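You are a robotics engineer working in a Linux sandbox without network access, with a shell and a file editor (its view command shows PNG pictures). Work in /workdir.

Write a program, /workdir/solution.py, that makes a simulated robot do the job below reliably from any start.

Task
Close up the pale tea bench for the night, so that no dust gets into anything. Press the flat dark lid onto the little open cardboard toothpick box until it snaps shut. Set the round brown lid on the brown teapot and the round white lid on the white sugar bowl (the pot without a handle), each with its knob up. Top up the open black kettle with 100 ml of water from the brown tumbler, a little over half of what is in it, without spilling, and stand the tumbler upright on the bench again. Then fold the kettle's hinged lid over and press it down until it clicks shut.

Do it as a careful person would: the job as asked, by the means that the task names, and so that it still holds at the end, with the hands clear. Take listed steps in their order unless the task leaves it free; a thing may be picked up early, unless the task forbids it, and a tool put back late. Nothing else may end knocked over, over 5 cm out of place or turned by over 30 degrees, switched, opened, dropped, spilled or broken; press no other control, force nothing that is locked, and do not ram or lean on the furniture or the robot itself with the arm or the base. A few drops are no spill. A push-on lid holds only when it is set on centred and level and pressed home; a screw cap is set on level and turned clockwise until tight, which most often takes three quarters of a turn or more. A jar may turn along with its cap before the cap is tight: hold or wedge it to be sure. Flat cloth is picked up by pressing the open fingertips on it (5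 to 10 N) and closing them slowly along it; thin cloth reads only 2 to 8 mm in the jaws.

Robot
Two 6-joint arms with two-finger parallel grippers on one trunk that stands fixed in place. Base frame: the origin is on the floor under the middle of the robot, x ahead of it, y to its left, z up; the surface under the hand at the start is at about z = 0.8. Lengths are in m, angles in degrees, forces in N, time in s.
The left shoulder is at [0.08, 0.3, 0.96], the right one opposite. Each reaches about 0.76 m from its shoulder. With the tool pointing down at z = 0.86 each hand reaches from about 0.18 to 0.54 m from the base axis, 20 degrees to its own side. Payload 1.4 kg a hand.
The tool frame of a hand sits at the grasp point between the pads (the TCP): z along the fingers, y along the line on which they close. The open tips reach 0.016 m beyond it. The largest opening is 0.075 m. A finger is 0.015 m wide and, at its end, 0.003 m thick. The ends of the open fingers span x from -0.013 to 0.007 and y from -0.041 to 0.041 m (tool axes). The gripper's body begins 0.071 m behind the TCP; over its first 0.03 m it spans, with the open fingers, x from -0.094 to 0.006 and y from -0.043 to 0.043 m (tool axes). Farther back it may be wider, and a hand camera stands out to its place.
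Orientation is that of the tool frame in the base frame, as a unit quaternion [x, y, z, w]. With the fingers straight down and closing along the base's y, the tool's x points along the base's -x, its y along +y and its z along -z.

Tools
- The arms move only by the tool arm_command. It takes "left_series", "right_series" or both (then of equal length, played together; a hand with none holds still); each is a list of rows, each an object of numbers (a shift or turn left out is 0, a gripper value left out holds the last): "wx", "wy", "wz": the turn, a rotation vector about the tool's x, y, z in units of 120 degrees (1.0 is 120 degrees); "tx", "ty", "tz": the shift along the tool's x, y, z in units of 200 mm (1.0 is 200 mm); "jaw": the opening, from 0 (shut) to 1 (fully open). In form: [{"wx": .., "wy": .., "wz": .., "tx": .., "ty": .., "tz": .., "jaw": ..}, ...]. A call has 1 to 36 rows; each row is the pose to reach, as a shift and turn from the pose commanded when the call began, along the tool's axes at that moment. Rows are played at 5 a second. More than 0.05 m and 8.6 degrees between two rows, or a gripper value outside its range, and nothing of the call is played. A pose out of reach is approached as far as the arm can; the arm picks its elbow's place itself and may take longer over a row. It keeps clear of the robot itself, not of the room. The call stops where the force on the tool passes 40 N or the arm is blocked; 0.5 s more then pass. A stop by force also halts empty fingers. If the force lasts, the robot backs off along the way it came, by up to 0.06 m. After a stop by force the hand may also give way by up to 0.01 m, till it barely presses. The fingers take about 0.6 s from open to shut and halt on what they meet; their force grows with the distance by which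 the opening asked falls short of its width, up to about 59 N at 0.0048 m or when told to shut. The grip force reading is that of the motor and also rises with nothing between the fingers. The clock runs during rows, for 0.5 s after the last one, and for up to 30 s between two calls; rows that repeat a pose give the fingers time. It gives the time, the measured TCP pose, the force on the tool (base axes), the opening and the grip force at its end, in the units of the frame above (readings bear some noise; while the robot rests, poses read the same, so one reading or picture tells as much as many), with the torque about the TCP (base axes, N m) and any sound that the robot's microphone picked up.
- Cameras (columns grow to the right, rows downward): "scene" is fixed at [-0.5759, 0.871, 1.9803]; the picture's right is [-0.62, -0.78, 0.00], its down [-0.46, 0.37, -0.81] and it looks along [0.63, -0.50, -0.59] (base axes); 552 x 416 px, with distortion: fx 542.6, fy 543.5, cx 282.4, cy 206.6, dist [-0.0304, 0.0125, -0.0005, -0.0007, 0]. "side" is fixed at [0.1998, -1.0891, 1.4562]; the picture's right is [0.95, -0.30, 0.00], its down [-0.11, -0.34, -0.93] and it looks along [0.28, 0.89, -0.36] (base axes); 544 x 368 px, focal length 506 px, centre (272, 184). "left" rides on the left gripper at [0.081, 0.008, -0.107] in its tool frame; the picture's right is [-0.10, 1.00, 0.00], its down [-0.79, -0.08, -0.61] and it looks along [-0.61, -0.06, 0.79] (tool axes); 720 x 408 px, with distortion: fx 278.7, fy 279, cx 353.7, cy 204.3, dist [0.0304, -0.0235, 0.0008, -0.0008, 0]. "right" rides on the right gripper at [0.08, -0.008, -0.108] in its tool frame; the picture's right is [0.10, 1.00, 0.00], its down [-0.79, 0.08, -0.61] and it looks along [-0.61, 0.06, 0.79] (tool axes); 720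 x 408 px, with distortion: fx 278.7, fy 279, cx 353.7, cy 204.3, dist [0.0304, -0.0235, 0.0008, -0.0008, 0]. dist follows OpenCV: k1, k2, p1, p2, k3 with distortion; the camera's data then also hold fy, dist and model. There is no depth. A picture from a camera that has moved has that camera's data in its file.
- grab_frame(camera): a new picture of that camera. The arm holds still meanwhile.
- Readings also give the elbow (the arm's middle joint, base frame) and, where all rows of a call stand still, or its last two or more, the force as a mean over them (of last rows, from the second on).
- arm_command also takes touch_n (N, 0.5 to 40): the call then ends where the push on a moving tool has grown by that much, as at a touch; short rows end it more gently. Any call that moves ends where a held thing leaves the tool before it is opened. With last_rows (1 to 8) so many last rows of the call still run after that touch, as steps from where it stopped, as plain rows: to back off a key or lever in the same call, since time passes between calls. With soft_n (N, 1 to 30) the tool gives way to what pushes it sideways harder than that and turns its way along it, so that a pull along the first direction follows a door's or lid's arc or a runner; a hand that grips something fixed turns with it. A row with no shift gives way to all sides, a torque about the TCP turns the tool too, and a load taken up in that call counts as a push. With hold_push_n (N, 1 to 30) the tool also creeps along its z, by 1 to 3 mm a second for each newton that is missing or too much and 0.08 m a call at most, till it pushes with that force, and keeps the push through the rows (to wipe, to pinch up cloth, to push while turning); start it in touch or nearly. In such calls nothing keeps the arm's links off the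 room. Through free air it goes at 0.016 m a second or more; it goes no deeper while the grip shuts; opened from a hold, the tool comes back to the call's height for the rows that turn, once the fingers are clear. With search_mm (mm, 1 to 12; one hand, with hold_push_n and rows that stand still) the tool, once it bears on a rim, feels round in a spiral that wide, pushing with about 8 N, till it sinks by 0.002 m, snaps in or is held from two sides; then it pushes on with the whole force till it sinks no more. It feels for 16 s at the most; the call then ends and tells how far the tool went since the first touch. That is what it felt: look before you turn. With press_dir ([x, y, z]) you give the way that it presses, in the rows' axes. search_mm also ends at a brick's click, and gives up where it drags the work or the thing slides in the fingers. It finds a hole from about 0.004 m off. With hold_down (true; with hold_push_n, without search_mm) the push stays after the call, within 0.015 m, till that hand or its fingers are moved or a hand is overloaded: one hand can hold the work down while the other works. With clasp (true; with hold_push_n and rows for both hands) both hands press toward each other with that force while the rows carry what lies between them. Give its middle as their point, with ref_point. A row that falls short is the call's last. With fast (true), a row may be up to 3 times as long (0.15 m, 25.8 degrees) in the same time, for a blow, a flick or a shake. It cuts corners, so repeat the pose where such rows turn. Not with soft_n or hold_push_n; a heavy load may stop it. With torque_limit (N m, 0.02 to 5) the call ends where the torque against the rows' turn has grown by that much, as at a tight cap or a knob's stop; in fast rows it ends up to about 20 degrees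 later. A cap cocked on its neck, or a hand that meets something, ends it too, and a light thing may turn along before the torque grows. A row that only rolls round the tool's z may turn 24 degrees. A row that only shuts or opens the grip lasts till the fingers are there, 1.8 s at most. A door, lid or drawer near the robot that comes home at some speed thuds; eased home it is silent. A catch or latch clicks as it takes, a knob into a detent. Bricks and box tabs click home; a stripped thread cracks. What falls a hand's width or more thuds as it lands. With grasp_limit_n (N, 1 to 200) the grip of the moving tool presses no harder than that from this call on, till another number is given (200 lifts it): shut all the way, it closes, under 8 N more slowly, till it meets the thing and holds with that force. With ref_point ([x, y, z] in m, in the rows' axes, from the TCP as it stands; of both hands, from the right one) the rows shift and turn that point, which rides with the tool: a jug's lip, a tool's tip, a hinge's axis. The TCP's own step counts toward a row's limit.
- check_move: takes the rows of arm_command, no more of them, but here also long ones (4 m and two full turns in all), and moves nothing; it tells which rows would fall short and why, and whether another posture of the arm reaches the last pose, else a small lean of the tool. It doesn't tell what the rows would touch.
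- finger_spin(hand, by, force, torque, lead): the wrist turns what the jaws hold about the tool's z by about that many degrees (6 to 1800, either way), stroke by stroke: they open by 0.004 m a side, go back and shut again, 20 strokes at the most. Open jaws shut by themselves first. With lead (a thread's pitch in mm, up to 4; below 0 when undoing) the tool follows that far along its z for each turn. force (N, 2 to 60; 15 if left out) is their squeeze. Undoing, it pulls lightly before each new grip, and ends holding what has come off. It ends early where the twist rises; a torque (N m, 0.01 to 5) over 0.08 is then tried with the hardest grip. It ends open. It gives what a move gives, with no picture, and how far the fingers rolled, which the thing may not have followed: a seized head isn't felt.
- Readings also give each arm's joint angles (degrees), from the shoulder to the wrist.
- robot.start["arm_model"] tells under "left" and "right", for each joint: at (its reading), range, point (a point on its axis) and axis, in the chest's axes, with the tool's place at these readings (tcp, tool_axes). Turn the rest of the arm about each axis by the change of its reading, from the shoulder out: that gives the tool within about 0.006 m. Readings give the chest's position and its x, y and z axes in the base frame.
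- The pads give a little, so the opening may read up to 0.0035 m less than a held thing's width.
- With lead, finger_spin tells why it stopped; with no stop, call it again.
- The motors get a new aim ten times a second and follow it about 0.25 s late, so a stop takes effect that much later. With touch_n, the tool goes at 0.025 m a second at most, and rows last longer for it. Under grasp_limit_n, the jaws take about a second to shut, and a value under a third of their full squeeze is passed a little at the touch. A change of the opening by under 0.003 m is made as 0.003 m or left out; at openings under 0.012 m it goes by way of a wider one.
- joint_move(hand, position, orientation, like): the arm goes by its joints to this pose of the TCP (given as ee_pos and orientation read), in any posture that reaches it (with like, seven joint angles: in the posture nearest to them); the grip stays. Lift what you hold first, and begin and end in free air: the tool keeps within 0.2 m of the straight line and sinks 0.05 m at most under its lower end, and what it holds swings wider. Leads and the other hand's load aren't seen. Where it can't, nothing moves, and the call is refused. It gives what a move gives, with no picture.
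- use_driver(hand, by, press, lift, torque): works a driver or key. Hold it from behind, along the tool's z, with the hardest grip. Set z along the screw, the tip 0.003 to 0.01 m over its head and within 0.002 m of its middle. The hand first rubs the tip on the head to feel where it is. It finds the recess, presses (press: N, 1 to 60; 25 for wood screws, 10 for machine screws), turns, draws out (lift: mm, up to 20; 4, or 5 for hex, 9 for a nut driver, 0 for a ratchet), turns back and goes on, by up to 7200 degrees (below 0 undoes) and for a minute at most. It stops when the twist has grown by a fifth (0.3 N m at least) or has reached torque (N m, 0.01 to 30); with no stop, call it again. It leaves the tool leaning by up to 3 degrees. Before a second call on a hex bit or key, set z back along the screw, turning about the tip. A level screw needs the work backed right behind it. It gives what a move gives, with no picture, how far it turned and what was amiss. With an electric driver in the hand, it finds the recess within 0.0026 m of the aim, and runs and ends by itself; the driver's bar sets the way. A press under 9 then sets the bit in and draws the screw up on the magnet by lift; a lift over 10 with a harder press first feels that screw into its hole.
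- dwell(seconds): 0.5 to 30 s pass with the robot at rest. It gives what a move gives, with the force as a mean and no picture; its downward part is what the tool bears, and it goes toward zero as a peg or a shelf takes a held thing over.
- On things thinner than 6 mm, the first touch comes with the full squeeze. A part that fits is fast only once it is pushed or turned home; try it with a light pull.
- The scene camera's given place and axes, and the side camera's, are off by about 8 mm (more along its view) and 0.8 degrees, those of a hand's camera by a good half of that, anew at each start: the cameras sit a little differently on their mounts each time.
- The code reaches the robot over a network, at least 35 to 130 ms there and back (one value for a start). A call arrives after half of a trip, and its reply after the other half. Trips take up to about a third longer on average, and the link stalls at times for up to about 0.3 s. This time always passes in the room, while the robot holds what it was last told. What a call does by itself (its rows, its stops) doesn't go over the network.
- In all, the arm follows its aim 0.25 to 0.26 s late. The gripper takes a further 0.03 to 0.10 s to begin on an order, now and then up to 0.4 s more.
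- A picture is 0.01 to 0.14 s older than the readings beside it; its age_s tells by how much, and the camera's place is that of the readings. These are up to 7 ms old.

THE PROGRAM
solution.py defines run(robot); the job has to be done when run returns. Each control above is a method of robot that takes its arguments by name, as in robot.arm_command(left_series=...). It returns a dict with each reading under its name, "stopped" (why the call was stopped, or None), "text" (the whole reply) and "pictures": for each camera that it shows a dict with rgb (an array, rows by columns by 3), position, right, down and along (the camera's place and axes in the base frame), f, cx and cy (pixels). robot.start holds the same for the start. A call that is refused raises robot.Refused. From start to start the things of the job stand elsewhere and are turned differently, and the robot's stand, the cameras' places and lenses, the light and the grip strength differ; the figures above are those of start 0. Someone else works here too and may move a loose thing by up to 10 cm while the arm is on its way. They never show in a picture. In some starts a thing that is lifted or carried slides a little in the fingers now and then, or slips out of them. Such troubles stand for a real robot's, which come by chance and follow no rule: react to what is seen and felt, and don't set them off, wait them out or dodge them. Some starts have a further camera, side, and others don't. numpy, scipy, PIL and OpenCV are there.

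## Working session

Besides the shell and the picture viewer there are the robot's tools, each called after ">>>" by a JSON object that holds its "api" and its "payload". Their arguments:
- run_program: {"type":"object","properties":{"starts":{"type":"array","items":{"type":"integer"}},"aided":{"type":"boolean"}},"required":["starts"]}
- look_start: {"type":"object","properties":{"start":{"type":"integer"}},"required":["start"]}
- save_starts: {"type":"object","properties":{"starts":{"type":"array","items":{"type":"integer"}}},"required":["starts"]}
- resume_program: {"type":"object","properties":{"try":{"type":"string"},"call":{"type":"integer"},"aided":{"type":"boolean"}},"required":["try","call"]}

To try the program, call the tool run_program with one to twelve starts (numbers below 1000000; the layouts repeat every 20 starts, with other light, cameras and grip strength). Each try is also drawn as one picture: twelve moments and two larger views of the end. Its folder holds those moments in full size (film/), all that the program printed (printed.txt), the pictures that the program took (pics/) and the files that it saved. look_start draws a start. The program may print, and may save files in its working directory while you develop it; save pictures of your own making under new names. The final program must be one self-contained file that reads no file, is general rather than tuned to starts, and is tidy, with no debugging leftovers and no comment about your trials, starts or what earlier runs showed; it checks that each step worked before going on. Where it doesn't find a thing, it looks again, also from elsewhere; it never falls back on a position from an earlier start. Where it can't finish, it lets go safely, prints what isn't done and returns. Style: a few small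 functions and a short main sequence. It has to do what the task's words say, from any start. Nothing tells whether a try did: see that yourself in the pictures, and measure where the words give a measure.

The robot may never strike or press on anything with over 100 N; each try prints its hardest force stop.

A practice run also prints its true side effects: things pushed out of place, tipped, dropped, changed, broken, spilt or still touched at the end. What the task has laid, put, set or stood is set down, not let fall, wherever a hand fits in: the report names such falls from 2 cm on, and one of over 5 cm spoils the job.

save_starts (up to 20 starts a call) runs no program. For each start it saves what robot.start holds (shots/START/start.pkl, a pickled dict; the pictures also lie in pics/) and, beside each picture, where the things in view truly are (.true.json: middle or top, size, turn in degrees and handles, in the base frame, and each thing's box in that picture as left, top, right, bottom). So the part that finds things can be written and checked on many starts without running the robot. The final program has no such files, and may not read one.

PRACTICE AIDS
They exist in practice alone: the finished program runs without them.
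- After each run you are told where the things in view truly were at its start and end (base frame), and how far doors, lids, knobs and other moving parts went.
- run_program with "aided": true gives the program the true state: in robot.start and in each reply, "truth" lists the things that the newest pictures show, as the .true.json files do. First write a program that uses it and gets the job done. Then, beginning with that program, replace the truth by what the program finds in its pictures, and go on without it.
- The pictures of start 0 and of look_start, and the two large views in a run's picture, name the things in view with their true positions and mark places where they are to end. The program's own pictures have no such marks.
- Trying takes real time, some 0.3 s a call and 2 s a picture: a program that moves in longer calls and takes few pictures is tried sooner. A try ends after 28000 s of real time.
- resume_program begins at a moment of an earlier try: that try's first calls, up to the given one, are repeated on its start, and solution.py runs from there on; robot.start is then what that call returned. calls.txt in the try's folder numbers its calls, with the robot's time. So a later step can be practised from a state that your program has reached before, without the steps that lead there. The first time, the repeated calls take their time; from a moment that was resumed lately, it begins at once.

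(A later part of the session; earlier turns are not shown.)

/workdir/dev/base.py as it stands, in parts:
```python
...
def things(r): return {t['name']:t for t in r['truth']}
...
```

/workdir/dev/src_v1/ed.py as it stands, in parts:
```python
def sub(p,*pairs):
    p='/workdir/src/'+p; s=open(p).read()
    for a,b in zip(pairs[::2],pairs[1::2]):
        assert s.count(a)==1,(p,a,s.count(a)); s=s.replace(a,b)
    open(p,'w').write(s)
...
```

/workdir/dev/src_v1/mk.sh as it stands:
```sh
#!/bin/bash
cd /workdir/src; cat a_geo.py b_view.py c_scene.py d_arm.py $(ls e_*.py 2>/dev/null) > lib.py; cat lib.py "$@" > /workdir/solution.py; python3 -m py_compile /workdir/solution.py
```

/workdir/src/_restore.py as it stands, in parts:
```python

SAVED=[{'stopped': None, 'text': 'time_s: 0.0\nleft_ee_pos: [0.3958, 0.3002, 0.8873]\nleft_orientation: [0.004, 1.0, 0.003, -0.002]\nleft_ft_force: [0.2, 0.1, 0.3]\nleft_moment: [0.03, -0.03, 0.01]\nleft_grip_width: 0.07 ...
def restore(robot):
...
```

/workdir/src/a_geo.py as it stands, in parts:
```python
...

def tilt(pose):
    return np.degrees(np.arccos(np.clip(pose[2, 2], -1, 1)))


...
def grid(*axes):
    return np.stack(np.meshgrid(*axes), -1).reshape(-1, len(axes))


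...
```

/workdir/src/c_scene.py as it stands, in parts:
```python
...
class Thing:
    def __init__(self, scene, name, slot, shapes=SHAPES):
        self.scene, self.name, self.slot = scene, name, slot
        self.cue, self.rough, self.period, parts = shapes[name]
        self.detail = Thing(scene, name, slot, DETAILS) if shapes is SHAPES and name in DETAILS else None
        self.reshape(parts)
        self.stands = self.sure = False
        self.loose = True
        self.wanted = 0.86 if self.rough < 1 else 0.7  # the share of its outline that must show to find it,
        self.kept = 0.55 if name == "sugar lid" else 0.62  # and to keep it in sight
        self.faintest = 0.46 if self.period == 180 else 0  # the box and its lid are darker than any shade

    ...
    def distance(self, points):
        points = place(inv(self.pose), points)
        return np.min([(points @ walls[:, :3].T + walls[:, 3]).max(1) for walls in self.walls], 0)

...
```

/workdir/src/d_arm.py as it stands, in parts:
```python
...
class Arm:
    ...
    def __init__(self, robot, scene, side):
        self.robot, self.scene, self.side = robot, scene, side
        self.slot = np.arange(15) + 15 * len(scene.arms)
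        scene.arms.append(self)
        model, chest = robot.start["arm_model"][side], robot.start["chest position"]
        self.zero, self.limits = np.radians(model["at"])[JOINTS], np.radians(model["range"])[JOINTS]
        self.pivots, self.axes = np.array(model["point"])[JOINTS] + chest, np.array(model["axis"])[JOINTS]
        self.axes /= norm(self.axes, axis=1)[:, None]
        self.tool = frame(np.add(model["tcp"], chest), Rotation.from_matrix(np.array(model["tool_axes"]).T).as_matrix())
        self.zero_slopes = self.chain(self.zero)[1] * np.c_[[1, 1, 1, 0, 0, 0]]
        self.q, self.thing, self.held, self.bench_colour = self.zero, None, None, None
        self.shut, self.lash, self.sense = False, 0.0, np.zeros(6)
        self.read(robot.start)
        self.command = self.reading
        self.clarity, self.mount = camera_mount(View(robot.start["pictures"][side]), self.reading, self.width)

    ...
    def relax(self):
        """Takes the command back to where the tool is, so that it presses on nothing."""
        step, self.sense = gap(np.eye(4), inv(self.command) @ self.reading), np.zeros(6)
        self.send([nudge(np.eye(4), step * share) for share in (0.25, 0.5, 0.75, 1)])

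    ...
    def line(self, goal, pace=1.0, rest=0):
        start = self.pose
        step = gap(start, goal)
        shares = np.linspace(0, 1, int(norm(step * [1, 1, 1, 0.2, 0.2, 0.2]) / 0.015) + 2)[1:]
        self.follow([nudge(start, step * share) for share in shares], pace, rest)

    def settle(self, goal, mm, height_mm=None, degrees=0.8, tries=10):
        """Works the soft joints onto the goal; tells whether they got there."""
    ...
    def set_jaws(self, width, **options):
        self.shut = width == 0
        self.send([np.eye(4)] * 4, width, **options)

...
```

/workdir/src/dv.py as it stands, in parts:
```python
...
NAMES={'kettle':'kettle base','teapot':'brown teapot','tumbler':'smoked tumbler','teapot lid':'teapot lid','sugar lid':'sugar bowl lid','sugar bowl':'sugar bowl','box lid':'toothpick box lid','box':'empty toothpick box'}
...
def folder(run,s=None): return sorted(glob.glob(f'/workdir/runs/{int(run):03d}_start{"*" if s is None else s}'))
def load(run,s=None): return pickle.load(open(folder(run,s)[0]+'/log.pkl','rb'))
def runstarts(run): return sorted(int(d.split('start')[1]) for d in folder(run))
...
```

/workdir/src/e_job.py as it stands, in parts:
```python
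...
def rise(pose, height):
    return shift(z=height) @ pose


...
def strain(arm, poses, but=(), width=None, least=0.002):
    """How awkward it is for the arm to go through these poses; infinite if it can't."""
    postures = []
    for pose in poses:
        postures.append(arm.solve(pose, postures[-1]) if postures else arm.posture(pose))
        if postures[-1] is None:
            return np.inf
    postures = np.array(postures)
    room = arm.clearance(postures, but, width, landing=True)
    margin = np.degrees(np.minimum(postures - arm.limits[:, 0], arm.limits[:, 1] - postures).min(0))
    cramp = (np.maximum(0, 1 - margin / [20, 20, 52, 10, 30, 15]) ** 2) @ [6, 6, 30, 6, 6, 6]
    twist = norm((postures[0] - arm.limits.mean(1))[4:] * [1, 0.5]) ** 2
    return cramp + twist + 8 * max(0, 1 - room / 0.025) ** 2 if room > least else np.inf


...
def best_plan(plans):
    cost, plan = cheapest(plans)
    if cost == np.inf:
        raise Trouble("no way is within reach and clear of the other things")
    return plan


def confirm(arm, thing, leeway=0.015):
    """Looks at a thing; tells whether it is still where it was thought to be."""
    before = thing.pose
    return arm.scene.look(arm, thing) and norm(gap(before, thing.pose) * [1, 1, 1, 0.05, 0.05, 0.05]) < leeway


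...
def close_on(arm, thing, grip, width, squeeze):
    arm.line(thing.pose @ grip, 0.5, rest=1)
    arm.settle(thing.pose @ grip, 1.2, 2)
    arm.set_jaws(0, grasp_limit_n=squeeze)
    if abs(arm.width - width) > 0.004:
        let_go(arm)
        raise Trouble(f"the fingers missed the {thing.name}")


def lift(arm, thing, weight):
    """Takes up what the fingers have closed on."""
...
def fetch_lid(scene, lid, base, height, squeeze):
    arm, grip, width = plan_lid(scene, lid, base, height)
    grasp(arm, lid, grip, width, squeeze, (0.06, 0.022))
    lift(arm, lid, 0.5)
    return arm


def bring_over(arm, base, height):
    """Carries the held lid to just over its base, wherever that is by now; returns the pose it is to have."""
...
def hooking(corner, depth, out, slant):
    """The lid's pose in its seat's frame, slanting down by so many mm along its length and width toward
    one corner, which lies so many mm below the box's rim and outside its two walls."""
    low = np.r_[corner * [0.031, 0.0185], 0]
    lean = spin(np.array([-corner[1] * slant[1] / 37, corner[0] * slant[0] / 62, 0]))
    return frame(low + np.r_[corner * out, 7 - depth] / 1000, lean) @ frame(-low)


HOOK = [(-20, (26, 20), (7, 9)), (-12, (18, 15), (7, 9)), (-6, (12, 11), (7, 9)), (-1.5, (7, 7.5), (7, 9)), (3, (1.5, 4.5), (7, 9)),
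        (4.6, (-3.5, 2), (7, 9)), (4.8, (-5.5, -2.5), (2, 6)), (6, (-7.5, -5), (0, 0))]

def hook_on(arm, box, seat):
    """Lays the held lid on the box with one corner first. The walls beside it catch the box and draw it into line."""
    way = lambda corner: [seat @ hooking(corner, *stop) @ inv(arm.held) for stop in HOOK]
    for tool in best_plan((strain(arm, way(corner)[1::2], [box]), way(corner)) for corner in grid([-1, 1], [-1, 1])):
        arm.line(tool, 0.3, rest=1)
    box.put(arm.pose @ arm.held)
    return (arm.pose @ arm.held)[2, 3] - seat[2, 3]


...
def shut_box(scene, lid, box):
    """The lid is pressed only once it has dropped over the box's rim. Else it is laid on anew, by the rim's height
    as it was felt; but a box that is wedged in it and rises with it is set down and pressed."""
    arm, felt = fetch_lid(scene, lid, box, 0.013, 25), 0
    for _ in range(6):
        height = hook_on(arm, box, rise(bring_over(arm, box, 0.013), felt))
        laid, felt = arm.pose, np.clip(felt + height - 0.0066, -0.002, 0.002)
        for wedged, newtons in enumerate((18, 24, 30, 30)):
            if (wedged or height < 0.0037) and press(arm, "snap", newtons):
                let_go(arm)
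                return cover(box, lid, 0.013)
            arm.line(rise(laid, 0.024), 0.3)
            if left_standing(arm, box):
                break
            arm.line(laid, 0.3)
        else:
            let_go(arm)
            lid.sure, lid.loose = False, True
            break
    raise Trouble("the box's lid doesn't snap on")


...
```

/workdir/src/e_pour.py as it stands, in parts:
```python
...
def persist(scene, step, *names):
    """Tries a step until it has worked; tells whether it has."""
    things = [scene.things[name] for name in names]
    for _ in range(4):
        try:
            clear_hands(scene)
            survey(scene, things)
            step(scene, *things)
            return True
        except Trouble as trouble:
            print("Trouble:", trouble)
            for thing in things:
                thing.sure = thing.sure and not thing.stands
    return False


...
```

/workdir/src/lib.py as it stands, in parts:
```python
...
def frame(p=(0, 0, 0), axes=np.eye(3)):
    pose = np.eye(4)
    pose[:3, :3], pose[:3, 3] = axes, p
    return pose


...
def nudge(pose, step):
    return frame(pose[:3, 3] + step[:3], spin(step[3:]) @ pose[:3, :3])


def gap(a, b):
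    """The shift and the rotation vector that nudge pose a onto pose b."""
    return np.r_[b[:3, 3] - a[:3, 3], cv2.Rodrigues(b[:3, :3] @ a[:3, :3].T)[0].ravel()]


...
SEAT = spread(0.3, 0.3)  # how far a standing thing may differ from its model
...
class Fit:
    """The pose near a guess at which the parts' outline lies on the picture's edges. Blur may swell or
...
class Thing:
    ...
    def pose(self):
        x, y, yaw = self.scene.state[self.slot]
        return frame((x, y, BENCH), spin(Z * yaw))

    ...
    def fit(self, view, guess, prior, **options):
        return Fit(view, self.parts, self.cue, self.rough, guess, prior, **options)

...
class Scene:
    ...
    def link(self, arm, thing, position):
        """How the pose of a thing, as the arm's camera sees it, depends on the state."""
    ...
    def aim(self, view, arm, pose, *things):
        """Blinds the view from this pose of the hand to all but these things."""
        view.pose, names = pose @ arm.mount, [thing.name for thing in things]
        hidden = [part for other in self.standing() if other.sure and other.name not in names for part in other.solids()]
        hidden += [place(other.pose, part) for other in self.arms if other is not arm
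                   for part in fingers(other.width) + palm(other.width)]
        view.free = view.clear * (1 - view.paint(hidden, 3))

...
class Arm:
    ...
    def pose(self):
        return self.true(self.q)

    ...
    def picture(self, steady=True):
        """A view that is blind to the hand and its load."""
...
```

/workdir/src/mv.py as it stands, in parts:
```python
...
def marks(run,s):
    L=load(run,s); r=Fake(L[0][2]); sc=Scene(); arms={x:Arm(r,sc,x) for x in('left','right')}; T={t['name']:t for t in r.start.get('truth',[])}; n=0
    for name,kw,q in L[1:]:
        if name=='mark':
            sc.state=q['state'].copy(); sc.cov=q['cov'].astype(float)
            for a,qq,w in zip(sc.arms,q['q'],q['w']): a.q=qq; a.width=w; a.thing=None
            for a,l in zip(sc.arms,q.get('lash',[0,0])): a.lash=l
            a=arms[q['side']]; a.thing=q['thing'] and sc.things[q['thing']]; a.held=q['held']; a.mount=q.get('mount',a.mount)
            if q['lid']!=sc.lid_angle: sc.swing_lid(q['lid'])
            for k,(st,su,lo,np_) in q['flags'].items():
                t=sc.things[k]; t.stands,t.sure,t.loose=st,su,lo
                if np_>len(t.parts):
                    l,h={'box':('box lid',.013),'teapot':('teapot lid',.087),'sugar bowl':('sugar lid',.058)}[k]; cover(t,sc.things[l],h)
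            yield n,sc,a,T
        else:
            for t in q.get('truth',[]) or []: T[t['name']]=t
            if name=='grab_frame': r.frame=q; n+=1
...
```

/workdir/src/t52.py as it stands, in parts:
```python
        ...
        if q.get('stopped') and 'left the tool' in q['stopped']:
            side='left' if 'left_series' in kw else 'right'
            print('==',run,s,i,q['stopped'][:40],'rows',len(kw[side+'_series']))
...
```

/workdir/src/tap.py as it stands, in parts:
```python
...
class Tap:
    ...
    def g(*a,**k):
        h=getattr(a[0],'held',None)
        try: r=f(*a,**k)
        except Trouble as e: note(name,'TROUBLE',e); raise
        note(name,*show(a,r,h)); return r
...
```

View /workdir/runs/061_start40/film.png

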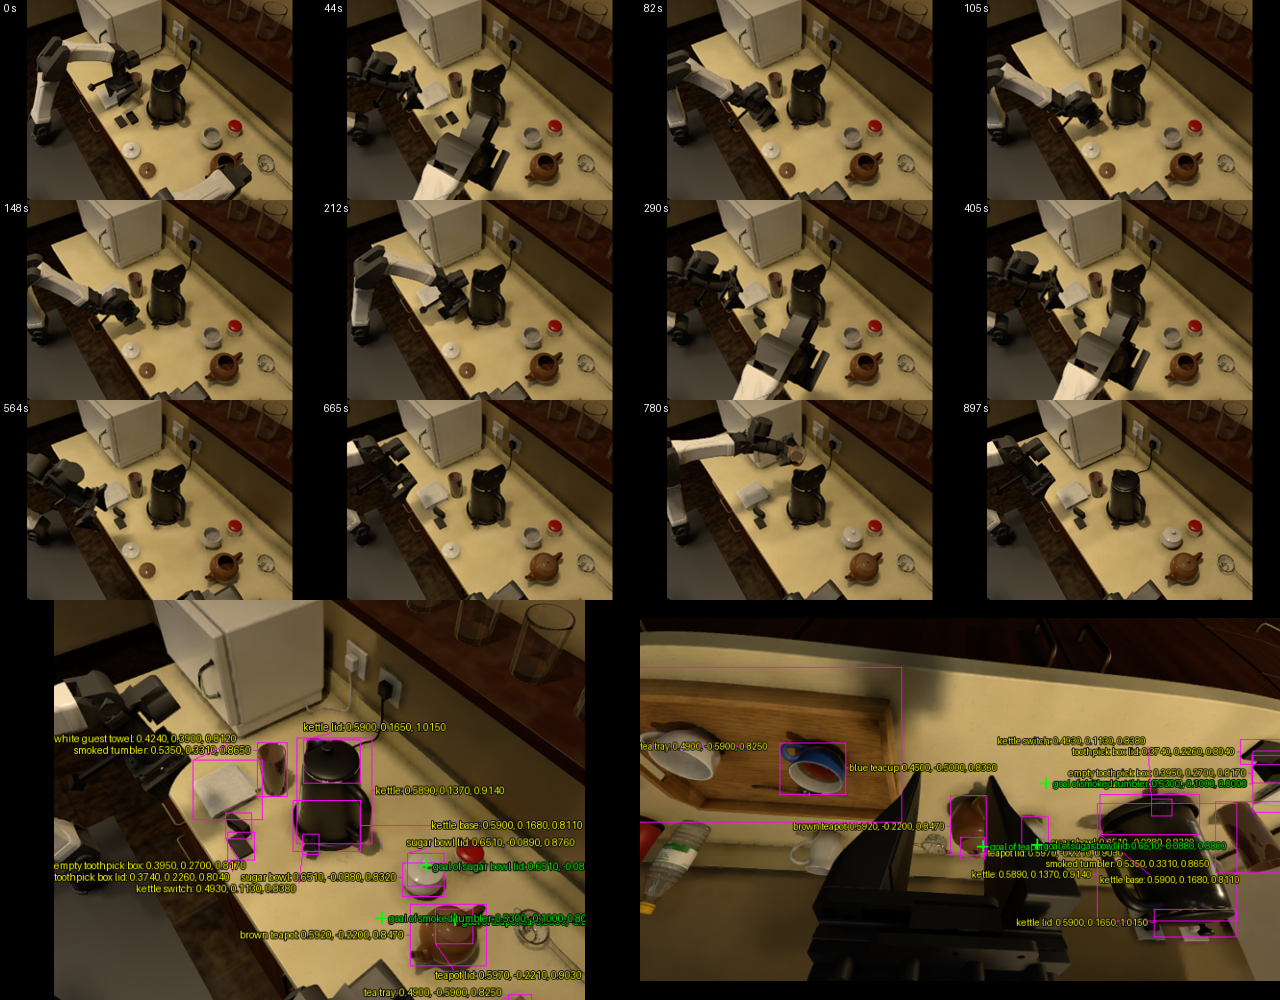

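```bash
cd /workdir/src; export OMP_NUM_THREADS=1; cat t63.py; python3 t63.py 61 40 42 90; python3 mv.py 61 40 11 14 16 19
```

```text
"true relative pose (box frame) in any run, incl. resumed: t63.py run start from to"
from dv import *
run,s,i,j=sys.argv[1:5]; T={}; n=0; b0=None
for name,kw,q in load(run,s)[1:]:
    if name=='mark': continue
    n+=1
    for t in q.get('truth',[]) or []: T[t['name']]=t
    if name=='arm_command' and int(i)<=n<=int(j):
        l,b=T[NAMES['box lid']],T[NAMES['box']]; R=spin(-Z*np.radians(b['yaw'])); b0=b0 or b
        print(n,R@(np.array(l['centre'])-b['centre'])*1000,(l['yaw']-b['yaw']+90)%180-90,l['tilt'],'box',R@(np.array(b['centre'])-b0['centre'])*1000,b['yaw'],b['tilt'])
print(l)
43 [-14.1 -53.3  -6. ] 1.0 0 box [0. 0. 0.] -91.0 0
44 [-14.1 -53.3  -6. ] 1.0 0 box [0. 0. 0.] -91.0 0
45 [-14.1 -53.3  -6. ] 1.0 0 box [0. 0. 0.] -91.0 0
46 [-14.1 -53.3  -6. ] 1.0 0 box [0. 0. 0.] -91.0 0
47 [-14.1 -53.3  -6. ] 1.0 0 box [0. 0. 0.] -91.0 0
48 [-14.1 -53.3  -6. ] 1.0 0 box [0. 0. 0.] -91.0 0
49 [-14.1 -53.3  -6. ] 1.0 0 box [0. 0. 0.] -91.0 0
50 [-14.1 -53.3  -6. ] 1.0 0 box [0. 0. 0.] -91.0 0
51 [-14.1 -53.3  -6. ] 1.0 0 box [0. 0. 0.] -91.0 0
52 [-14.1 -53.3  -6. ] 1.0 0 box [0. 0. 0.] -91.0 0
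53 [-14.1 -53.3  -6. ] 1.0 0 box [0. 0. 0.] -91.0 0
54 [ -8.3 -41.2  -4. ] 0.0 3 box [0. 0. 0.] -91.0 0
55 [ -5.4 -36.1  -2. ] 0.0 4 box [-0.  1.  0.] -91.0 0
56 [ -8.2 -43.2  25. ] 0.0 3 box [-0.  1.  0.] -91.0 0
59 [-30.6 -25.5  85. ] -1.0 3 box [-0.  1.  0.] -91.0 0
66 [-10.4 -90.2  46. ] -14.0 28 box [-0.  1.  0.] -91.0 0
71 [ -2.5 -26.   87. ] -1.0 4 box [-0.  1.  0.] -91.0 0
76 [30.2 -8.5 36. ] 0.0 18 box [-0.  1.  0.] -91.0 0
77 [25.1 -4.6 30. ] 0.0 18 box [-0.  1.  0.] -91.0 0
78 [17.   1.3 24. ] 0.0 19 box [-0.  1.  0.] -91.0 0
79 [15.  2. 20.] -1.0 19 box [-1.  4.  0.] -90.0 1
80 [14.  3. 20.] -1.0 19 box [-4.  9.  0.] -90.0 1
81 [13.  5. 20.] -1.0 20 box [-6. 11.  0.] -90.0 1
82 [ 9. 11. 17.] -2.0 14 box [-8. 13.  0.] -90.0 1
83 [ 7. 17. 14.] -1.0 7 box [-9. 14.  0.] -90.0 0
84 [ 6.3 15.9 14. ] -2.0 1 box [-16.   -2.7   0. ] -89.0 0
{'name': 'toothpick box lid', 'centre': [0.446, 0.225, 0.824], 'size': [0.062, 0.037, 0.008], 'yaw': 89.0, 'tilt': 1, 'foot_top_z': [0.82, 0.829]}
```

View /workdir/view/a.png

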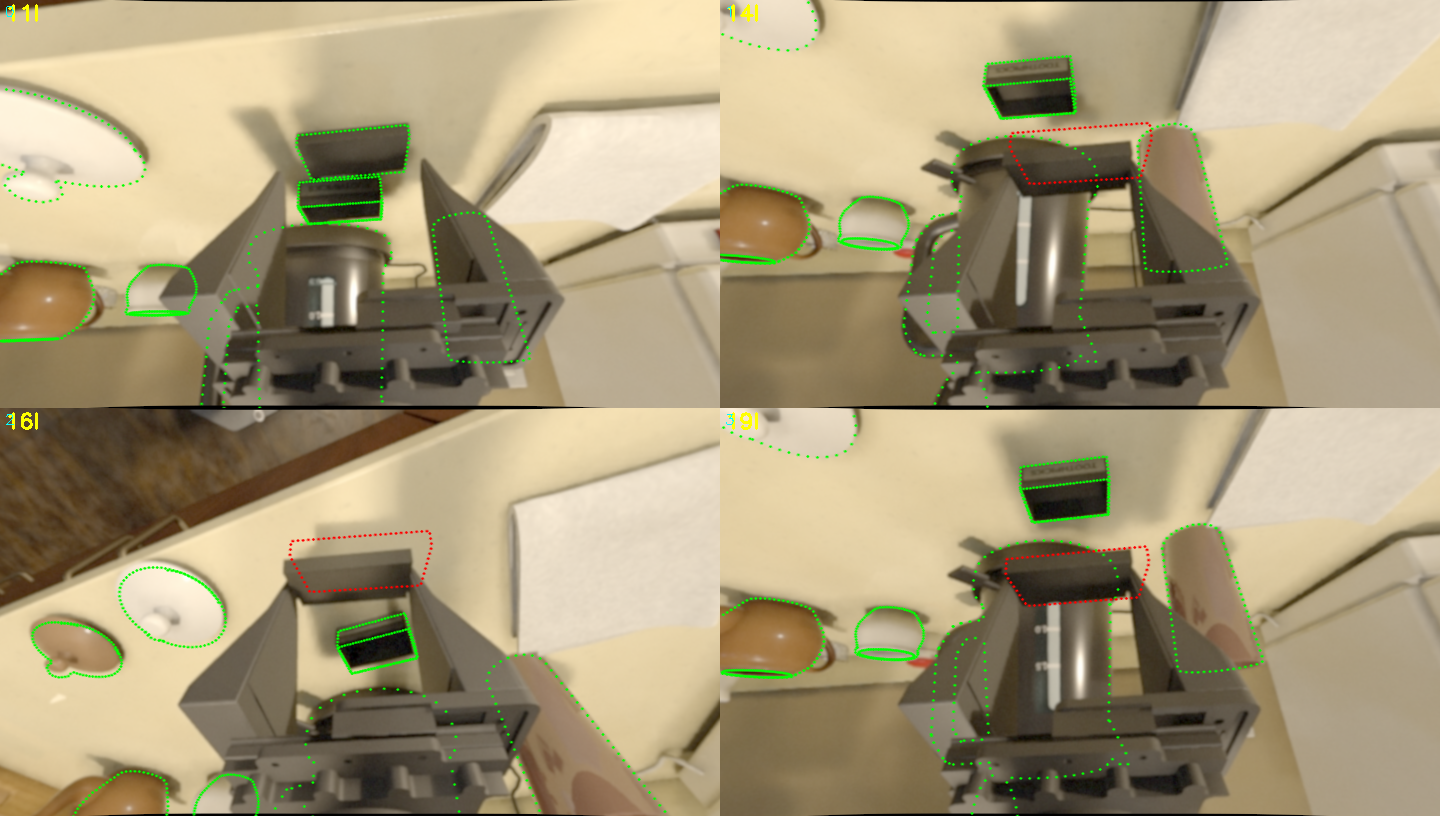

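```bash
cd /workdir/src; export OMP_NUM_THREADS=1; cat > t73.py <<'EOF'
"t73.py run start from to: reading, command lead, force per call"
from dv import *
run,s,i,j=sys.argv[1:5]; L=load(run,s); st=L[0][2]; n=0
P=lambda q,side: frame(np.array(q[side+'_ee_pos']),Rotation.from_quat(q[side+'_orientation']).as_matrix())
cmd={x:P(st,x) for x in('left','right')}
for name,kw,q in L[1:]:
    if name=='mark': continue
    n+=1
    if name=='arm_command':
        side='left' if 'left_series' in kw else 'right'; r=kw[side+'_series'][-1]
        cmd[side]=cmd[side]@nudge(np.eye(4),np.array([r[k] for k in("tx","ty","tz","wx","wy","wz")])*np.repeat([0.2,np.radians(120)],3))
        if q['stopped']: cmd[side]=P(q,side)
        if int(i)<=n<=int(j): print(n,side[0],len(kw[side+'_series']),P(q,side)[:3,3]*1000,'lead',gap(P(q,side),cmd[side])*np.r_[[1000]*3,[57.3]*3],'F',np.array(q[side+'_ft_force']),'w%.1f'%(q[side+'_grip_width']*1000))
EOF
python3 t73.py 61 40 40 57; cd ../runs; grep -h "close_on.*box lid" 061_*/notes.txt 058_*/notes.txt 047_*/notes.txt 043_*/notes.txt
```

```text
40 l 4 [363.5 223.5 846.6] lead [-1.   1.7 -3.2  0.1  0.7 -0.3] F [-1.6 -0.9  1.7] w74.9
43 l 4 [371.2 226.8 826.3] lead [ 2.7  0.3 -2.2 -0.1  0.3 -0.1] F [-4.8 -0.4  2.4] w74.9
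44 l 3 [372.1 227.1 826.3] lead [ 8.  -2.   0.4 -0.4 -0.9  0.2] F [-5.7  1.6  4.4] w74.9
45 l 3 [372.  225.7 825.9] lead [ 4.3 -0.7 -2.9  0.1 -1.  -0.1] F [-3.6 -0.1  5.2] w74.9
46 l 3 [372.  225.7 826.2] lead [ 6.5 -3.5 -0.  -0.6 -1.7 -0.5] F [-0.8 -0.4  6.1] w74.9
47 l 3 [372.2 225.6 826.1] lead [ 6.9 -5.4 -1.3 -1.2 -1.8 -0.6] F [-2.7 -1.   7.2] w74.9
48 l 3 [372.2 225.5 826. ] lead [ 8.  -6.1 -1.2 -1.2 -2.1 -1.2] F [-1.7 -0.3  7.8] w74.9
49 l 3 [372.2 225.6 826.1] lead [ 9.2 -7.5 -0.8 -1.4 -2.2 -1.2] F [-3.1 -0.6  7.4] w74.9
50 l 3 [371.9 224.9 826.3] lead [14.  -9.2  1.  -2.  -2.7 -0.7] F [-5.3  0.9  7.3] w74.9
51 l 3 [372.4 226.1 826. ] lead [16.7 -9.9  2.4 -2.3 -3.1 -0.7] F [-7.4  0.8  7.7] w74.9
52 l 3 [372.6 226.3 826.1] lead [18.  -9.9  2.7 -2.7 -3.5 -0.6] F [-5.1  0.3  8. ] w74.9
53 l 3 [372.7 226.6 826.2] lead [16.  -9.9  0.9 -2.6 -3.4 -0.8] F [-5.5 -1.3 10.1] w74.9
54 l 4 [386.2 219.8 828.7] lead [ 2.5 -3.1 -1.6 -0.7 -0.3 -0.2] F [-2.8 -0.1  1.9] w61.7
55 l 3 [391.3 217.4 831.2] lead [ 1.8 -1.5  1.1 -0.3 -0.2 -0.2] F [-0.4 -0.4  0.1] w61.7
56 l 3 [385.8 219.6 858.6] lead [ 2.4 -0.9  4.8 -0.2 -0.8 -0.1] F [-1.1 -0.4 -2.4] w61.7
54 t82 p11 close_on left box lid w61.7 lean31 [12.6 -6.4  1.7 -1.8 -2.8 -0.6]
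48 t77 p12 close_on left box lid w61.6 lean28 [-0.7  0.7 -1.3  0.2  0.1 -0.4]
41 t72 p10 close_on left box lid w37.0 lean15 [-1.5  0.6 -1.6  0.3  0.4 -0.3]
48 t74 p11 close_on left box lid w61.5 lean15 [-1.4  1.4  1.5  0.5 -0.1  0.4]
47 t78 p12 close_on left box lid w36.7 lean15 [ 0.2  0.5  0.6  0.5  0.  -0. ]
45 t72 p11 close_on left box lid w61.6 lean15 [ 2.7 -0.7  1.2 -0.1 -0.1 -0.1]
42 t72 p10 close_on left box lid w36.6 lean28 [ 1.1 -0.6 -0.7  0.2 -0.1 -0.1]
45 t72 p11 close_on left box lid w61.7 lean15 [ 1.1  0.2 -1.   0.1  0.  -0. ]
44 t68 p11 close_on left box lid w61.7 lean28 [-1.  -0.1 -1.9 -0.2  0.  -0. ]
47 t76 p11 close_on left box lid w61.8 lean27 [-1.5  1.  -1.  -0.   0.6 -0.1]
49 t75 p12 close_on left box lid w61.8 lean28 [-0.   0.  -0.7 -0.1 -0.1  0.1]
41 t71 p10 close_on left box lid w36.9 lean15 [-0.5  0.  -0.9  0.3  0.1 -0.1]
46 t78 p10 close_on left box lid w36.9 lean15 [-2.3 -0.1 -1.3 -0.1  0.6  0.2]
44 t69 p11 close_on left box lid w61.8 lean15 [ 0.9 -0.2 -1.7  0.2  0.3 -0.5]
45 t69 p12 close_on left box lid w61.8 lean15 [-0.9  0.7 -1.8 -0.   0.1 -0.1]
49 t76 p11 close_on left box lid w61.8 lean28 [ 2.2 -1.3  0.4 -0.5 -0.3  0.4]
41 t68 p10 close_on left box lid w62.0 lean15 [-1.3 -0.7 -1.2 -0.1  0.  -0.1]
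42 t68 p10 close_on left box lid w61.7 lean28 [-0.3  0.7 -0.2  0.1 -0.1 -0.1]
45 t71 p10 close_on left box lid w61.8 lean15 [ 0.4 -0.1 -0.5 -0.1  0.2  0. ]
45 t75 p10 close_on left box lid w61.7 lean28 [-0.9  1.3 -1.3  0.2  0.3  0.3]
47 t75 p12 close_on left box lid w61.6 lean28 [-1.1  0.2 -0.6  0.2  0.1  0.4]
43 t76 p10 close_on left box lid w36.9 lean15 [-0.4 -0.2 -0.8  0.3 -0.1  0.4]
43 t68 p11 close_on left box lid w61.8 lean15 [-0.3  0.  -0.6 -0.1  0.1 -0.2]
41 t72 p10 close_on left box lid w36.9 lean15 [-1.1 -0.7 -2.  -0.1  0.4  0.1]
42 t72 p10 close_on left box lid w37.0 lean15 [-0.8  1.  -1.4  0.1  0.3  0.2]
44 t72 p10 close_on left box lid w61.7 lean28 [ 1.3  0.6  3.3  0.1 -0.4  0.5]
43 t71 p11 close_on left box lid w61.6 lean15 [-0.7  0.7 -1.   0.1 -0.1 -0.1]
50 t75 p12 close_on left box lid w61.8 lean28 [-0.5 -0.4  0.9  0.1  0.1 -0.1]
44 t73 p11 close_on left box lid w37.0 lean15 [-1.2  0.1 -1.3 -0.1  0.2  0.2]
43 t69 p11 close_on left box lid w61.5 lean28 [ 2.4 -1.   1.7  0.2 -0.4 -0.4]
```

```bash
cd /workdir/src; export OMP_NUM_THREADS=1; python3 mv.py 61 48 22 23 26 27; cd ../runs; grep -h "close_on" 061_*/notes.txt 047_*/notes.txt | grep -v "box lid" | awk '{$1="";$2="";$3="";$4=""; print}' | grep "tumbler\|kettle" | sort
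```

```text
    left kettle w22.9 lean89 [ 1.8 -1. 0.2 0.3 -0.2 -0.3]
    left kettle w22.9 lean91 [-0.1 -0.7 3.2 -0. -0.6 -0.1]
    left kettle w23.0 lean89 [-0.1 1.4 0.4 0.5 0.1 -0.2]
    left kettle w23.0 lean91 [-0.4 1. 2.3 -0.1 -0.7 -0. ]
    left kettle w23.1 lean87 [ 0.6 0.3 -0.4 0.3 0.4 0.4]
    left kettle w23.1 lean89 [ 0.1 0.2 0.4 -0.5 -0.4 0.3]
    left kettle w23.1 lean89 [ 0.1 0.6 -0.6 -0.6 -0.6 -0.1]
    left kettle w23.1 lean89 [ 0.3 -0.5 -1.3 0.4 -0.1 -0.2]
    left kettle w23.1 lean89 [ 1.2 -1.4 0.7 -0.4 -0.1 -0.5]
    left kettle w23.1 lean89 [-0.3 -0.1 -1. -0.4 -0.1 0.1]
    left kettle w23.2 lean89 [ 0.8 -0.4 0.9 -0.4 -0.5 0.1]
    left tumbler w64.2 lean70 [-1.2 -0.9 -1.4 -0. -0.1 -0.2]
    left tumbler w64.5 lean70 [ 0.9 0.6 0.1 0. -0.3 0.1]
    left tumbler w64.7 lean70 [ 1.8 -0.6 1. -0.2 -0.2 -0.2]
    left tumbler w65.0 lean70 [-0.1 -0.5 0.7 0.3 0. 0.3]
    left tumbler w65.0 lean70 [-0.1 0.1 -0.4 0.1 -0.1 -0.4]
    left tumbler w65.0 lean70 [-1.2 0.2 -2. -0. 0.1 -0.4]
    left tumbler w65.2 lean70 [ 0.8 0. -0. -0. -0.1 -0.1]
    left tumbler w65.3 lean70 [-0.3 0.1 -0.8 -0.1 -0.1 0. ]
    left tumbler w65.5 lean70 [ 0.6 -0.5 -0.1 -0.1 -0.1 0. ]
    left tumbler w65.5 lean70 [ 1.3 -0.1 0.4 -0.1 -0.1 -0.2]
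    left tumbler w65.5 lean70 [-0.3 -0.7 -1. -0.2 0.2 0. ]
    left tumbler w65.7 lean70 [ 0. -0.4 0.6 -0.2 0.1 -0.1]
    left tumbler w65.7 lean70 [ 0.7 -0.2 1. 0.1 -0.2 0. ]
    left tumbler w65.7 lean70 [ 1. 0.6 0. -0.4 -0.2 0.2]
    left tumbler w65.9 lean70 [ 0.9 -0.3 -0.2 -0. -0.2 -0.2]
    left tumbler w66.0 lean70 [ 0.8 -0.3 1.1 -0.1 -0.3 0.1]
    left tumbler w66.0 lean70 [ 1.7 0.6 1.2 0.6 -0.7 -0. ]
    right kettle w23.0 lean103 [ 0.4 1.1 -0.2 0.1 -0. -0.1]
    right kettle w23.0 lean87 [ 0.3 0.2 0.7 0.2 0.1 -0.2]
    right kettle w23.0 lean89 [ 0.1 0.8 -0.3 -0.1 -0.1 0.3]
    right kettle w23.1 lean103 [ 1.1 -0.2 0.3 -0. 0. 0.5]
    right kettle w23.2 lean87 [ 0.5 0. -0.1 0.3 0.1 0.2]
```

View /workdir/view/a.png

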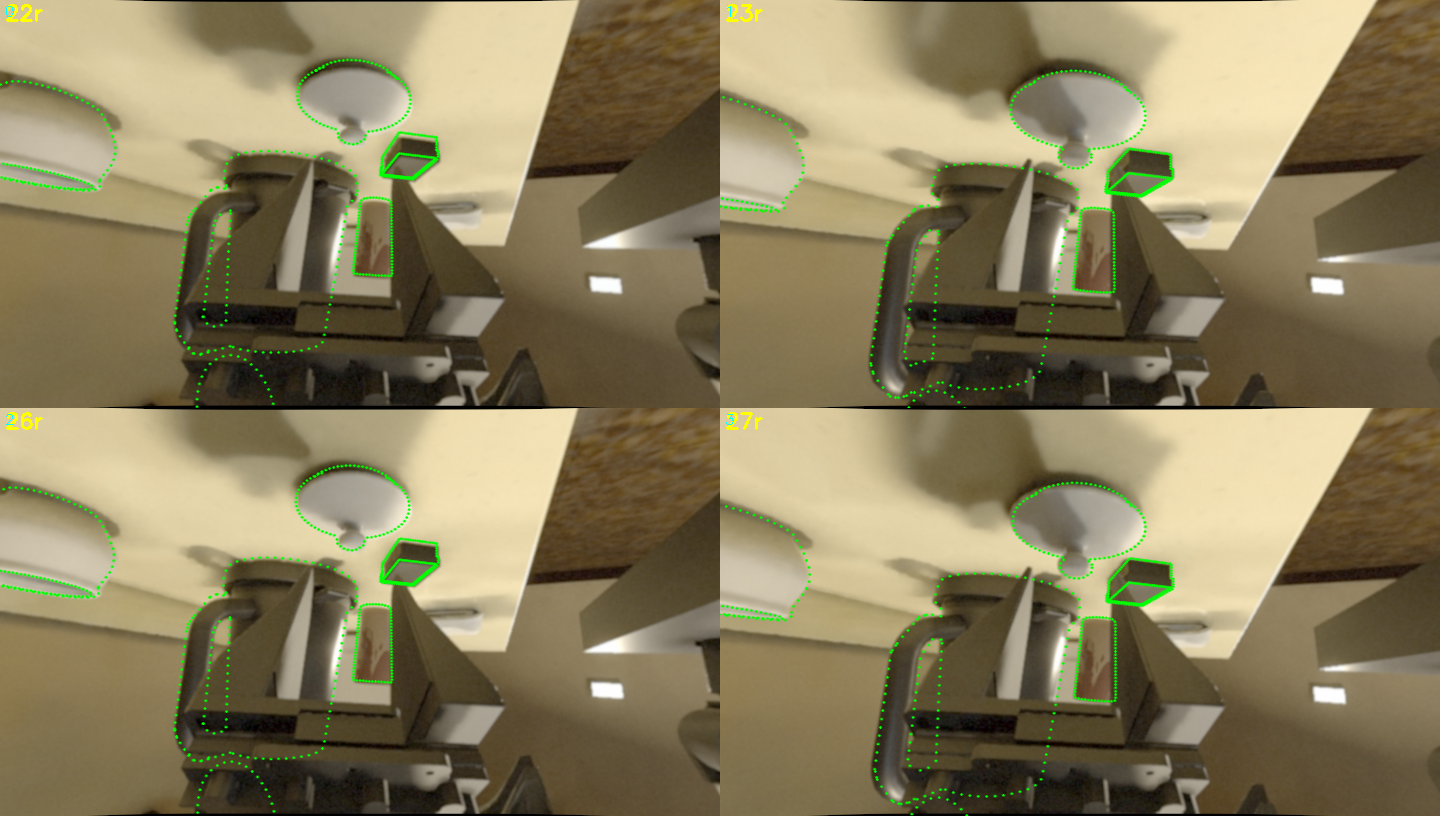

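```bash
cd /workdir/src; export OMP_NUM_THREADS=1; cat > t74.py <<'EOF'
"fit quality at the confirm pictures of grasps"
from mv import *
import re
for run in sys.argv[1:]:
  for s in runstarts(run):
    try: N=[l.split() for l in open(folder(run,s)[0]+'/notes.txt')]
    except: continue
    W={int(w[2][1:]):' '.join(w[4:w.index('True') if 'True' in w else w.index('False')]) for w in N if len(w)>4 and w[3]=='confirm'}
    out=[]
    for n,sc,a,T in marks(run,s):
        if a.bench_colour is None: a.picture()
        if W.get(n)=='sugar lid':
            v=a.picture(); t=sc.things[W[n]]; sc.cov[t.slot,t.slot]+=np.array([.002,.002,0])**2
            sc.aim(v,a,a.pose,t); link=sc.link(a,t,t.pose[:3,3]); prior=link@sc.cov@link.T+SEAT
            f=t.fit(v,t.pose,prior); v.cues['x']=v.cues['white']-.5*v.grey; g=Fit(v,t.parts,'dark',t.rough,t.pose,prior); h=Fit(v,t.parts,'x',t.rough,t.pose,prior)
            out.append('p%d q%.2f/%.2f/%.2f st%.1f off%.0f'%(n,f.quality,g.quality,h.quality,f.strain,norm(np.array(T[NAMES[t.name]]['centre'][:2])-t.pose[:2,3])*1000))
    print(run,s,' | '.join(out),flush=True)
EOF
timeout 550 python3 t74.py 61 47 43 37
```

```text
61 40 p112 q0.71/0.24/0.69 st3.6 off3 | p113 q0.66/0.53/0.71 st1.7 off2
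61 44 p28 q0.88/0.41/0.89 st1.0 off0 | p29 q0.85/0.26/0.88 st0.9 off0
61 46 p21 q0.84/0.34/0.84 st1.3 off0 | p22 q0.84/0.49/0.89 st0.3 off1
61 47 p21 q0.79/0.31/0.87 st0.6 off1 | p22 q0.71/0.35/0.76 st0.8 off1
61 48 p22 q0.72/0.33/0.71 st1.6 off1 | p23 q0.51/0.43/0.56 st0.7 off1 | p26 q0.72/0.29/0.71 st1.3 off1 | p27 q0.53/0.44/0.60 st0.8 off1 | p30 q0.68/0.28/0.71 st1.1 off1 | p31 q0.55/0.51/0.64 st1.4 off1 | p34 q0.71/0.24/0.72 st0.9 off2 | p35 q0.49/0.50/0.59 st1.6 off1
61 49 p21 q0.01/0.03/0.01 st0.6 off64 | p24 q0.78/0.52/0.83 st1.5 off3 | p25 q0.68/0.25/0.76 st0.9 off2
61 50 p21 q0.73/0.25/0.79 st0.9 off2 | p22 q0.58/0.51/0.57 st0.9 off1
61 51 p22 q0.00/0.03/0.00 st0.0 off94 | p25 q0.87/0.27/0.94 st0.8 off3 | p26 q0.88/0.12/0.93 st0.5 off4
47 31 p23 q0.72/0.46/0.76 st1.2 off0 | p24 q0.67/0.44/0.70 st0.8 off1
47 36 p27 q0.73/0.39/0.83 st1.6 off1 | p28 q0.57/0.37/0.66 st0.6 off1
47 39 p23 q0.64/0.35/0.67 st1.3 off2 | p24 q0.69/0.42/0.69 st1.3 off3
47 40 p25 q0.73/0.25/0.69 st3.5 off4 | p26 q0.64/0.56/0.70 st1.3 off3
47 42 p22 q0.76/0.35/0.77 st0.5 off1 | p23 q0.72/0.43/0.78 st0.5 off1
47 43 p21 q0.88/0.22/0.90 st1.0 off1 | p22 q0.72/0.51/0.76 st0.7 off1
47 44 p109 q0.89/0.47/0.88 st1.1 off1 | p110 q0.88/0.22/0.90 st0.4 off1
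47 45 p21 q0.70/0.24/0.72 st1.2 off1 | p22 q0.65/0.43/0.71 st0.9 off0
43 31 p118 q0.82/0.40/0.88 st0.8 off2 | p119 q0.76/0.29/0.78 st0.6 off1
43 32 p20 q0.71/0.37/0.82 st1.5 off1 | p21 q0.61/0.35/0.71 st0.7 off2
43 33 p20 q0.75/0.31/0.79 st1.1 off1 | p21 q0.67/0.46/0.72 st0.8 off1
43 34 p35 q0.88/0.51/0.88 st0.8 off3 | p36 q0.77/0.32/0.81 st0.6 off3
43 35 p26 q0.79/0.33/0.86 st1.9 off1 | p27 q0.75/0.56/0.67 st1.1 off1
43 36 p107 q0.75/0.41/0.80 st1.3 off2 | p108 q0.55/0.37/0.61 st0.7 off1
43 37 p21 q0.85/0.17/0.85 st1.3 off1 | p22 q0.83/0.46/0.88 st0.5 off1
43 38 p28 q0.73/0.33/0.83 st0.9 off2 | p29 q0.77/0.38/0.72 st1.0 off1
37 23 p20 q0.87/0.22/0.89 st1.3 off2 | p21 q0.69/0.45/0.78 st0.8 off1 | p24 q0.87/0.25/0.90 st1.1 off1 | p25 q0.66/0.45/0.78 st0.7 off1
37 24 p27 q0.90/0.41/0.91 st1.4 off0 | p28 q0.91/0.21/0.94 st0.6 off0
37 25 p20 q0.00/0.00/0.00 st0.0 off89 | p23 q0.67/0.36/0.80 st0.7 off1 | p24 q0.72/0.52/0.77 st1.1 off0
37 26 p25 q0.85/0.39/0.82 st1.1 off0 | p26 q0.81/0.55/0.85 st0.2 off0
37 27 p21 q0.81/0.26/0.87 st0.4 off1 | p22 q0.59/0.41/0.72 st0.8 off0
37 28 p22 q0.00/0.01/0.00 st0.0 off66 | p25 q0.67/0.15/0.65 st1.0 off2 | p26 q0.61/0.38/0.63 st0.7 off1
37 29 p21 q0.69/0.49/0.78 st1.3 off2 | p22 q0.55/0.31/0.66 st0.9 off1 | p25 q0.68/0.45/0.81 st1.5 off2 | p26 q0.61/0.39/0.72 st0.7 off1
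37 30 p20 q0.01/0.00/0.01 st0.5 off92 | p23 q0.77/0.26/0.86 st0.5 off0 | p24 q0.72/0.37/0.80 st1.0 off1
```

```bash
cd /workdir/src; export OMP_NUM_THREADS=1; cat > t75.py <<'EOF'
"command lead just before the jaws close, and the move on closing"
from dv import *
P=lambda q,side: frame(np.array(q[side+'_ee_pos']),Rotation.from_quat(q[side+'_orientation']).as_matrix())
R={}
for run in sys.argv[1:]:
  for s in runstarts(run):
    L=load(run,s); st=L[0][2]; n=0; cmd={x:P(st,x) for x in('left','right')}; last=dict(cmd)
    N={int(l.split()[0]):l.split()[5] for l in open(folder(run,s)[0]+'/notes.txt') if 'close_on' in l}
    for name,kw,q in L[1:]:
        if name=='mark': continue
        n+=1
        if name=='arm_command':
            side='left' if 'left_series' in kw else 'right'; r=kw[side+'_series'][-1]
            if n in N: R.setdefault(N[n],[]).append(np.r_[gap(last[side],cmd[side])[:3],gap(last[side],P(q,side))[:3]]*1000)
            cmd[side]=cmd[side]@nudge(np.eye(4),np.array([r[k] for k in("tx","ty","tz","wx","wy","wz")])*np.repeat([0.2,np.radians(120)],3))
            if q['stopped']: cmd[side]=P(q,side)
            last[side]=P(q,side)
for k,v in R.items():
    v=np.array(v); print(k,len(v),'mean',v.mean(0),'sd',v.std(0),'\n  lead',np.sort(norm(v[:,:2],axis=1))[-8:],'move',np.sort(norm(v[:,3:],axis=1))[-8:])
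EOF
timeout 550 python3 t75.py 61 58 47 43
```

```text
box 30 mean [-0.8  0.2 -2.6  0.1 -0.1 -0.4] sd [3.8 2.3 2.9 2.7 1.3 1.1] 
  lead [ 3.5  3.6  3.6  4.   4.6  4.6  5.2 18.8] move [ 2.2  2.3  2.5  2.5  2.7  2.9  3.5 15.3]
teapot 24 mean [ 0.8 -0.1 -1.4  0.9  0.1  0.3] sd [2.3 1.1 2.2 1.1 0.4 1. ] 
  lead [2.9 3.  3.1 3.7 4.  4.1 4.1 4.2] move [1.8 2.1 2.2 2.5 2.6 2.7 2.7 4.1]
sugar 23 mean [ 1.2  1.  -1.   0.8  0.5  0.1] sd [2.1 1.9 3.1 1.1 1.1 1.3] 
  lead [3.9 4.  4.  4.1 4.2 4.7 4.7 5.2] move [2.2 2.6 2.6 2.8 3.  3.5 4.2 4.2]
tumbler 25 mean [ 1.   0.7 -0.7  0.3  0.1  0.1] sd [2.1 1.6 3.5 0.6 0.4 0.6] 
  lead [3.1 3.4 3.7 4.1 4.2 4.3 4.8 5.1] move [1.  1.  1.3 1.3 1.4 1.7 2.2 2.5]
kettle 24 mean [ 1.8  0.  -2.6  0.1 -0.   0.6] sd [1.9 1.6 3.9 0.4 0.6 1.1] 
  lead [3.3 3.5 3.5 3.6 3.7 4.6 4.7 4.8] move [1.4 1.4 1.5 1.9 2.2 2.3 2.4 3.7]
```

```bash
cd /workdir/src; cat > /tmp/p.py <<'EOF'
from ed import *
sub('e_job.py','''    arm.settle(thing.pose @ grip, 1.2, 2)
    arm.set_jaws(0, grasp_limit_n=squeeze)
    if abs(arm.width - width) > 0.004:''','''    arm.settle(thing.pose @ grip, 1.2, 2, tries=8)
    arm.relax()
    arm.set_jaws(0, grasp_limit_n=squeeze)
    if abs(arm.width - width) > 0.004 or norm(gap(arm.pose, thing.pose @ grip)[:3]) > 0.007:''',
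'''    lift(arm, lid, 0.5)
    return arm''','''    lift(arm, lid, 0.5)
    arm.held[1, 3] = 0  # the closing fingers have centred it
    return arm''',
'''    """How awkward it is for the arm to go through these poses; infinite if it can't."""''',
'''    """How awkward it is for the arm to go through these poses, the more so where it has had trouble; infinite if it can't."""''',
'''    return cramp + twist + 8 *''','''    snags = sum(any(distance(snag, pose, 0.1) < 0.04 for pose in poses) for snag in arm.snags)
    return cramp + twist + 2 * snags + 8 *''',
'''norm(gap(before, thing.pose) * [1, 1, 1, 0.05, 0.05, 0.05]) < leeway''','''distance(before, thing.pose, 0.05) < leeway''',
'''def hook_on(arm, box, seat):
    """Lays the held lid on the box with one corner first. The walls beside it catch the box and draw it into line."""
    way = lambda corner: [seat @ hooking(corner, *stop) @ inv(arm.held) for stop in HOOK]
    for tool in best_plan((strain(arm, way(corner)[1::2], [box]), way(corner)) for corner in grid([-1, 1], [-1, 1])):
''','''def hook_on(arm, box, seat, home):
    """Lays the held lid on the box with one corner first. The walls beside it catch the box and draw it into line,
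    and back toward its home if it has strayed."""
    way = lambda corner: [seat @ hooking(corner, *stop) @ inv(arm.held) for stop in HOOK]
    astray = (inv(seat) @ home)[:2, 3]
    for tool in best_plan((strain(arm, way(corner)[1::2], [box]) + 200 * corner @ astray, way(corner))
                          for corner in grid([-1, 1], [-1, 1])):
''',
'''    arm, felt = fetch_lid(scene, lid, box, 0.013, 25), 0
    for _ in range(6):
        height = hook_on(arm, box, rise(bring_over(arm, box, 0.013), felt))
''','''    arm, felt = fetch_lid(scene, lid, box, 0.013, 25), 0
    for _ in range(3):
        seat = rise(bring_over(arm, box, 0.013), felt)
        box.home = seat if box.home is None else box.home
        height = hook_on(arm, box, seat, box.home)
''')
sub('e_job.py','def hook_on(arm, box, seat, home):','def hook_on(arm, box, seat):','(inv(seat) @ home)[:2, 3]','(inv(seat) @ box.home)[:2, 3]',
'''    astray = ''','''    box.home = seat if box.home is None else box.home
    astray = ''',
'''        seat = rise(bring_over(arm, box, 0.013), felt)
        box.home = seat if box.home is None else box.home
        height = hook_on(arm, box, seat, box.home)
''','''        height = hook_on(arm, box, rise(bring_over(arm, box, 0.013), felt))
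''')
sub('a_geo.py','''def tilt(pose):''','''def distance(a, b, lever=0.0):
    """How far apart two poses are; their turn counts as it would at this lever."""
    return norm(gap(a, b) * np.repeat([1, lever], 3))


def tilt(pose):''')
sub('c_scene.py','self.loose = True','self.loose, self.home = True, None','0.55 if name == "sugar lid"','0.45 if name == "sugar lid"')
sub('d_arm.py','self.shut, self.lash, self.sense = False, 0.0, np.zeros(6)','self.shut, self.lash, self.sense, self.snags = False, 0.0, np.zeros(6), []')
sub('e_pour.py','''            print("Trouble:", trouble)
''','''            print("Trouble:", trouble)
            for arm in scene.arms:
                arm.snags.append(arm.pose)
''')
EOF
PYTHONPATH=. python3 /tmp/p.py; grep -n "norm(gap(" *_*.py | grep -v "^t\|^x\|_restore" | cut -c1-170; grep -n "tilt(" a_geo.py b_view.py c_scene.py d_arm.py e_*.py
```

```text
a_geo.py:69:    return norm(gap(a, b) * np.repeat([1, lever], 3))
c_scene.py:163:                if norm(gap(twin.pose, thing.pose)[:3]) < 0.03:
d_arm.py:211:            if norm(gap(before, self.reading)[:3]) < 0.0007:
d_arm.py:248:        if norm(gap(self.pose, self.home)[:3]) > 0.03:
e_job.py:82:    if abs(arm.width - width) > 0.004 or norm(gap(arm.pose, thing.pose @ grip)[:3]) > 0.007:
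e_job.py:139:    poses.sort(key=lambda pose: norm(gap(arm.pose, pose)[:3]) - 3 * backdrop(view, arm, pose))
e_job.py:156:        aside = above() > 0.0035 and norm(gap(arm.pose, goal)[:2]) > 0.0015
e_job.py:219:        return 4 * norm(gap(tool, pose)[:3]) - shown - min(0.8, backdrop(view, arm, pose))
e_job.py:258:        least = 0.002 if norm(gap(planned, base.pose)[:3]) < 0.015 else 0.012
e_job.py:261:        goal = min(goals, key=lambda goal: sum(norm(gap(goal, other)[:3]) < 0.04 for other in tried))
e_job.py:265:            if norm(gap(before, base.pose)) < 0.01:
a_geo.py:72:def tilt(pose):
```

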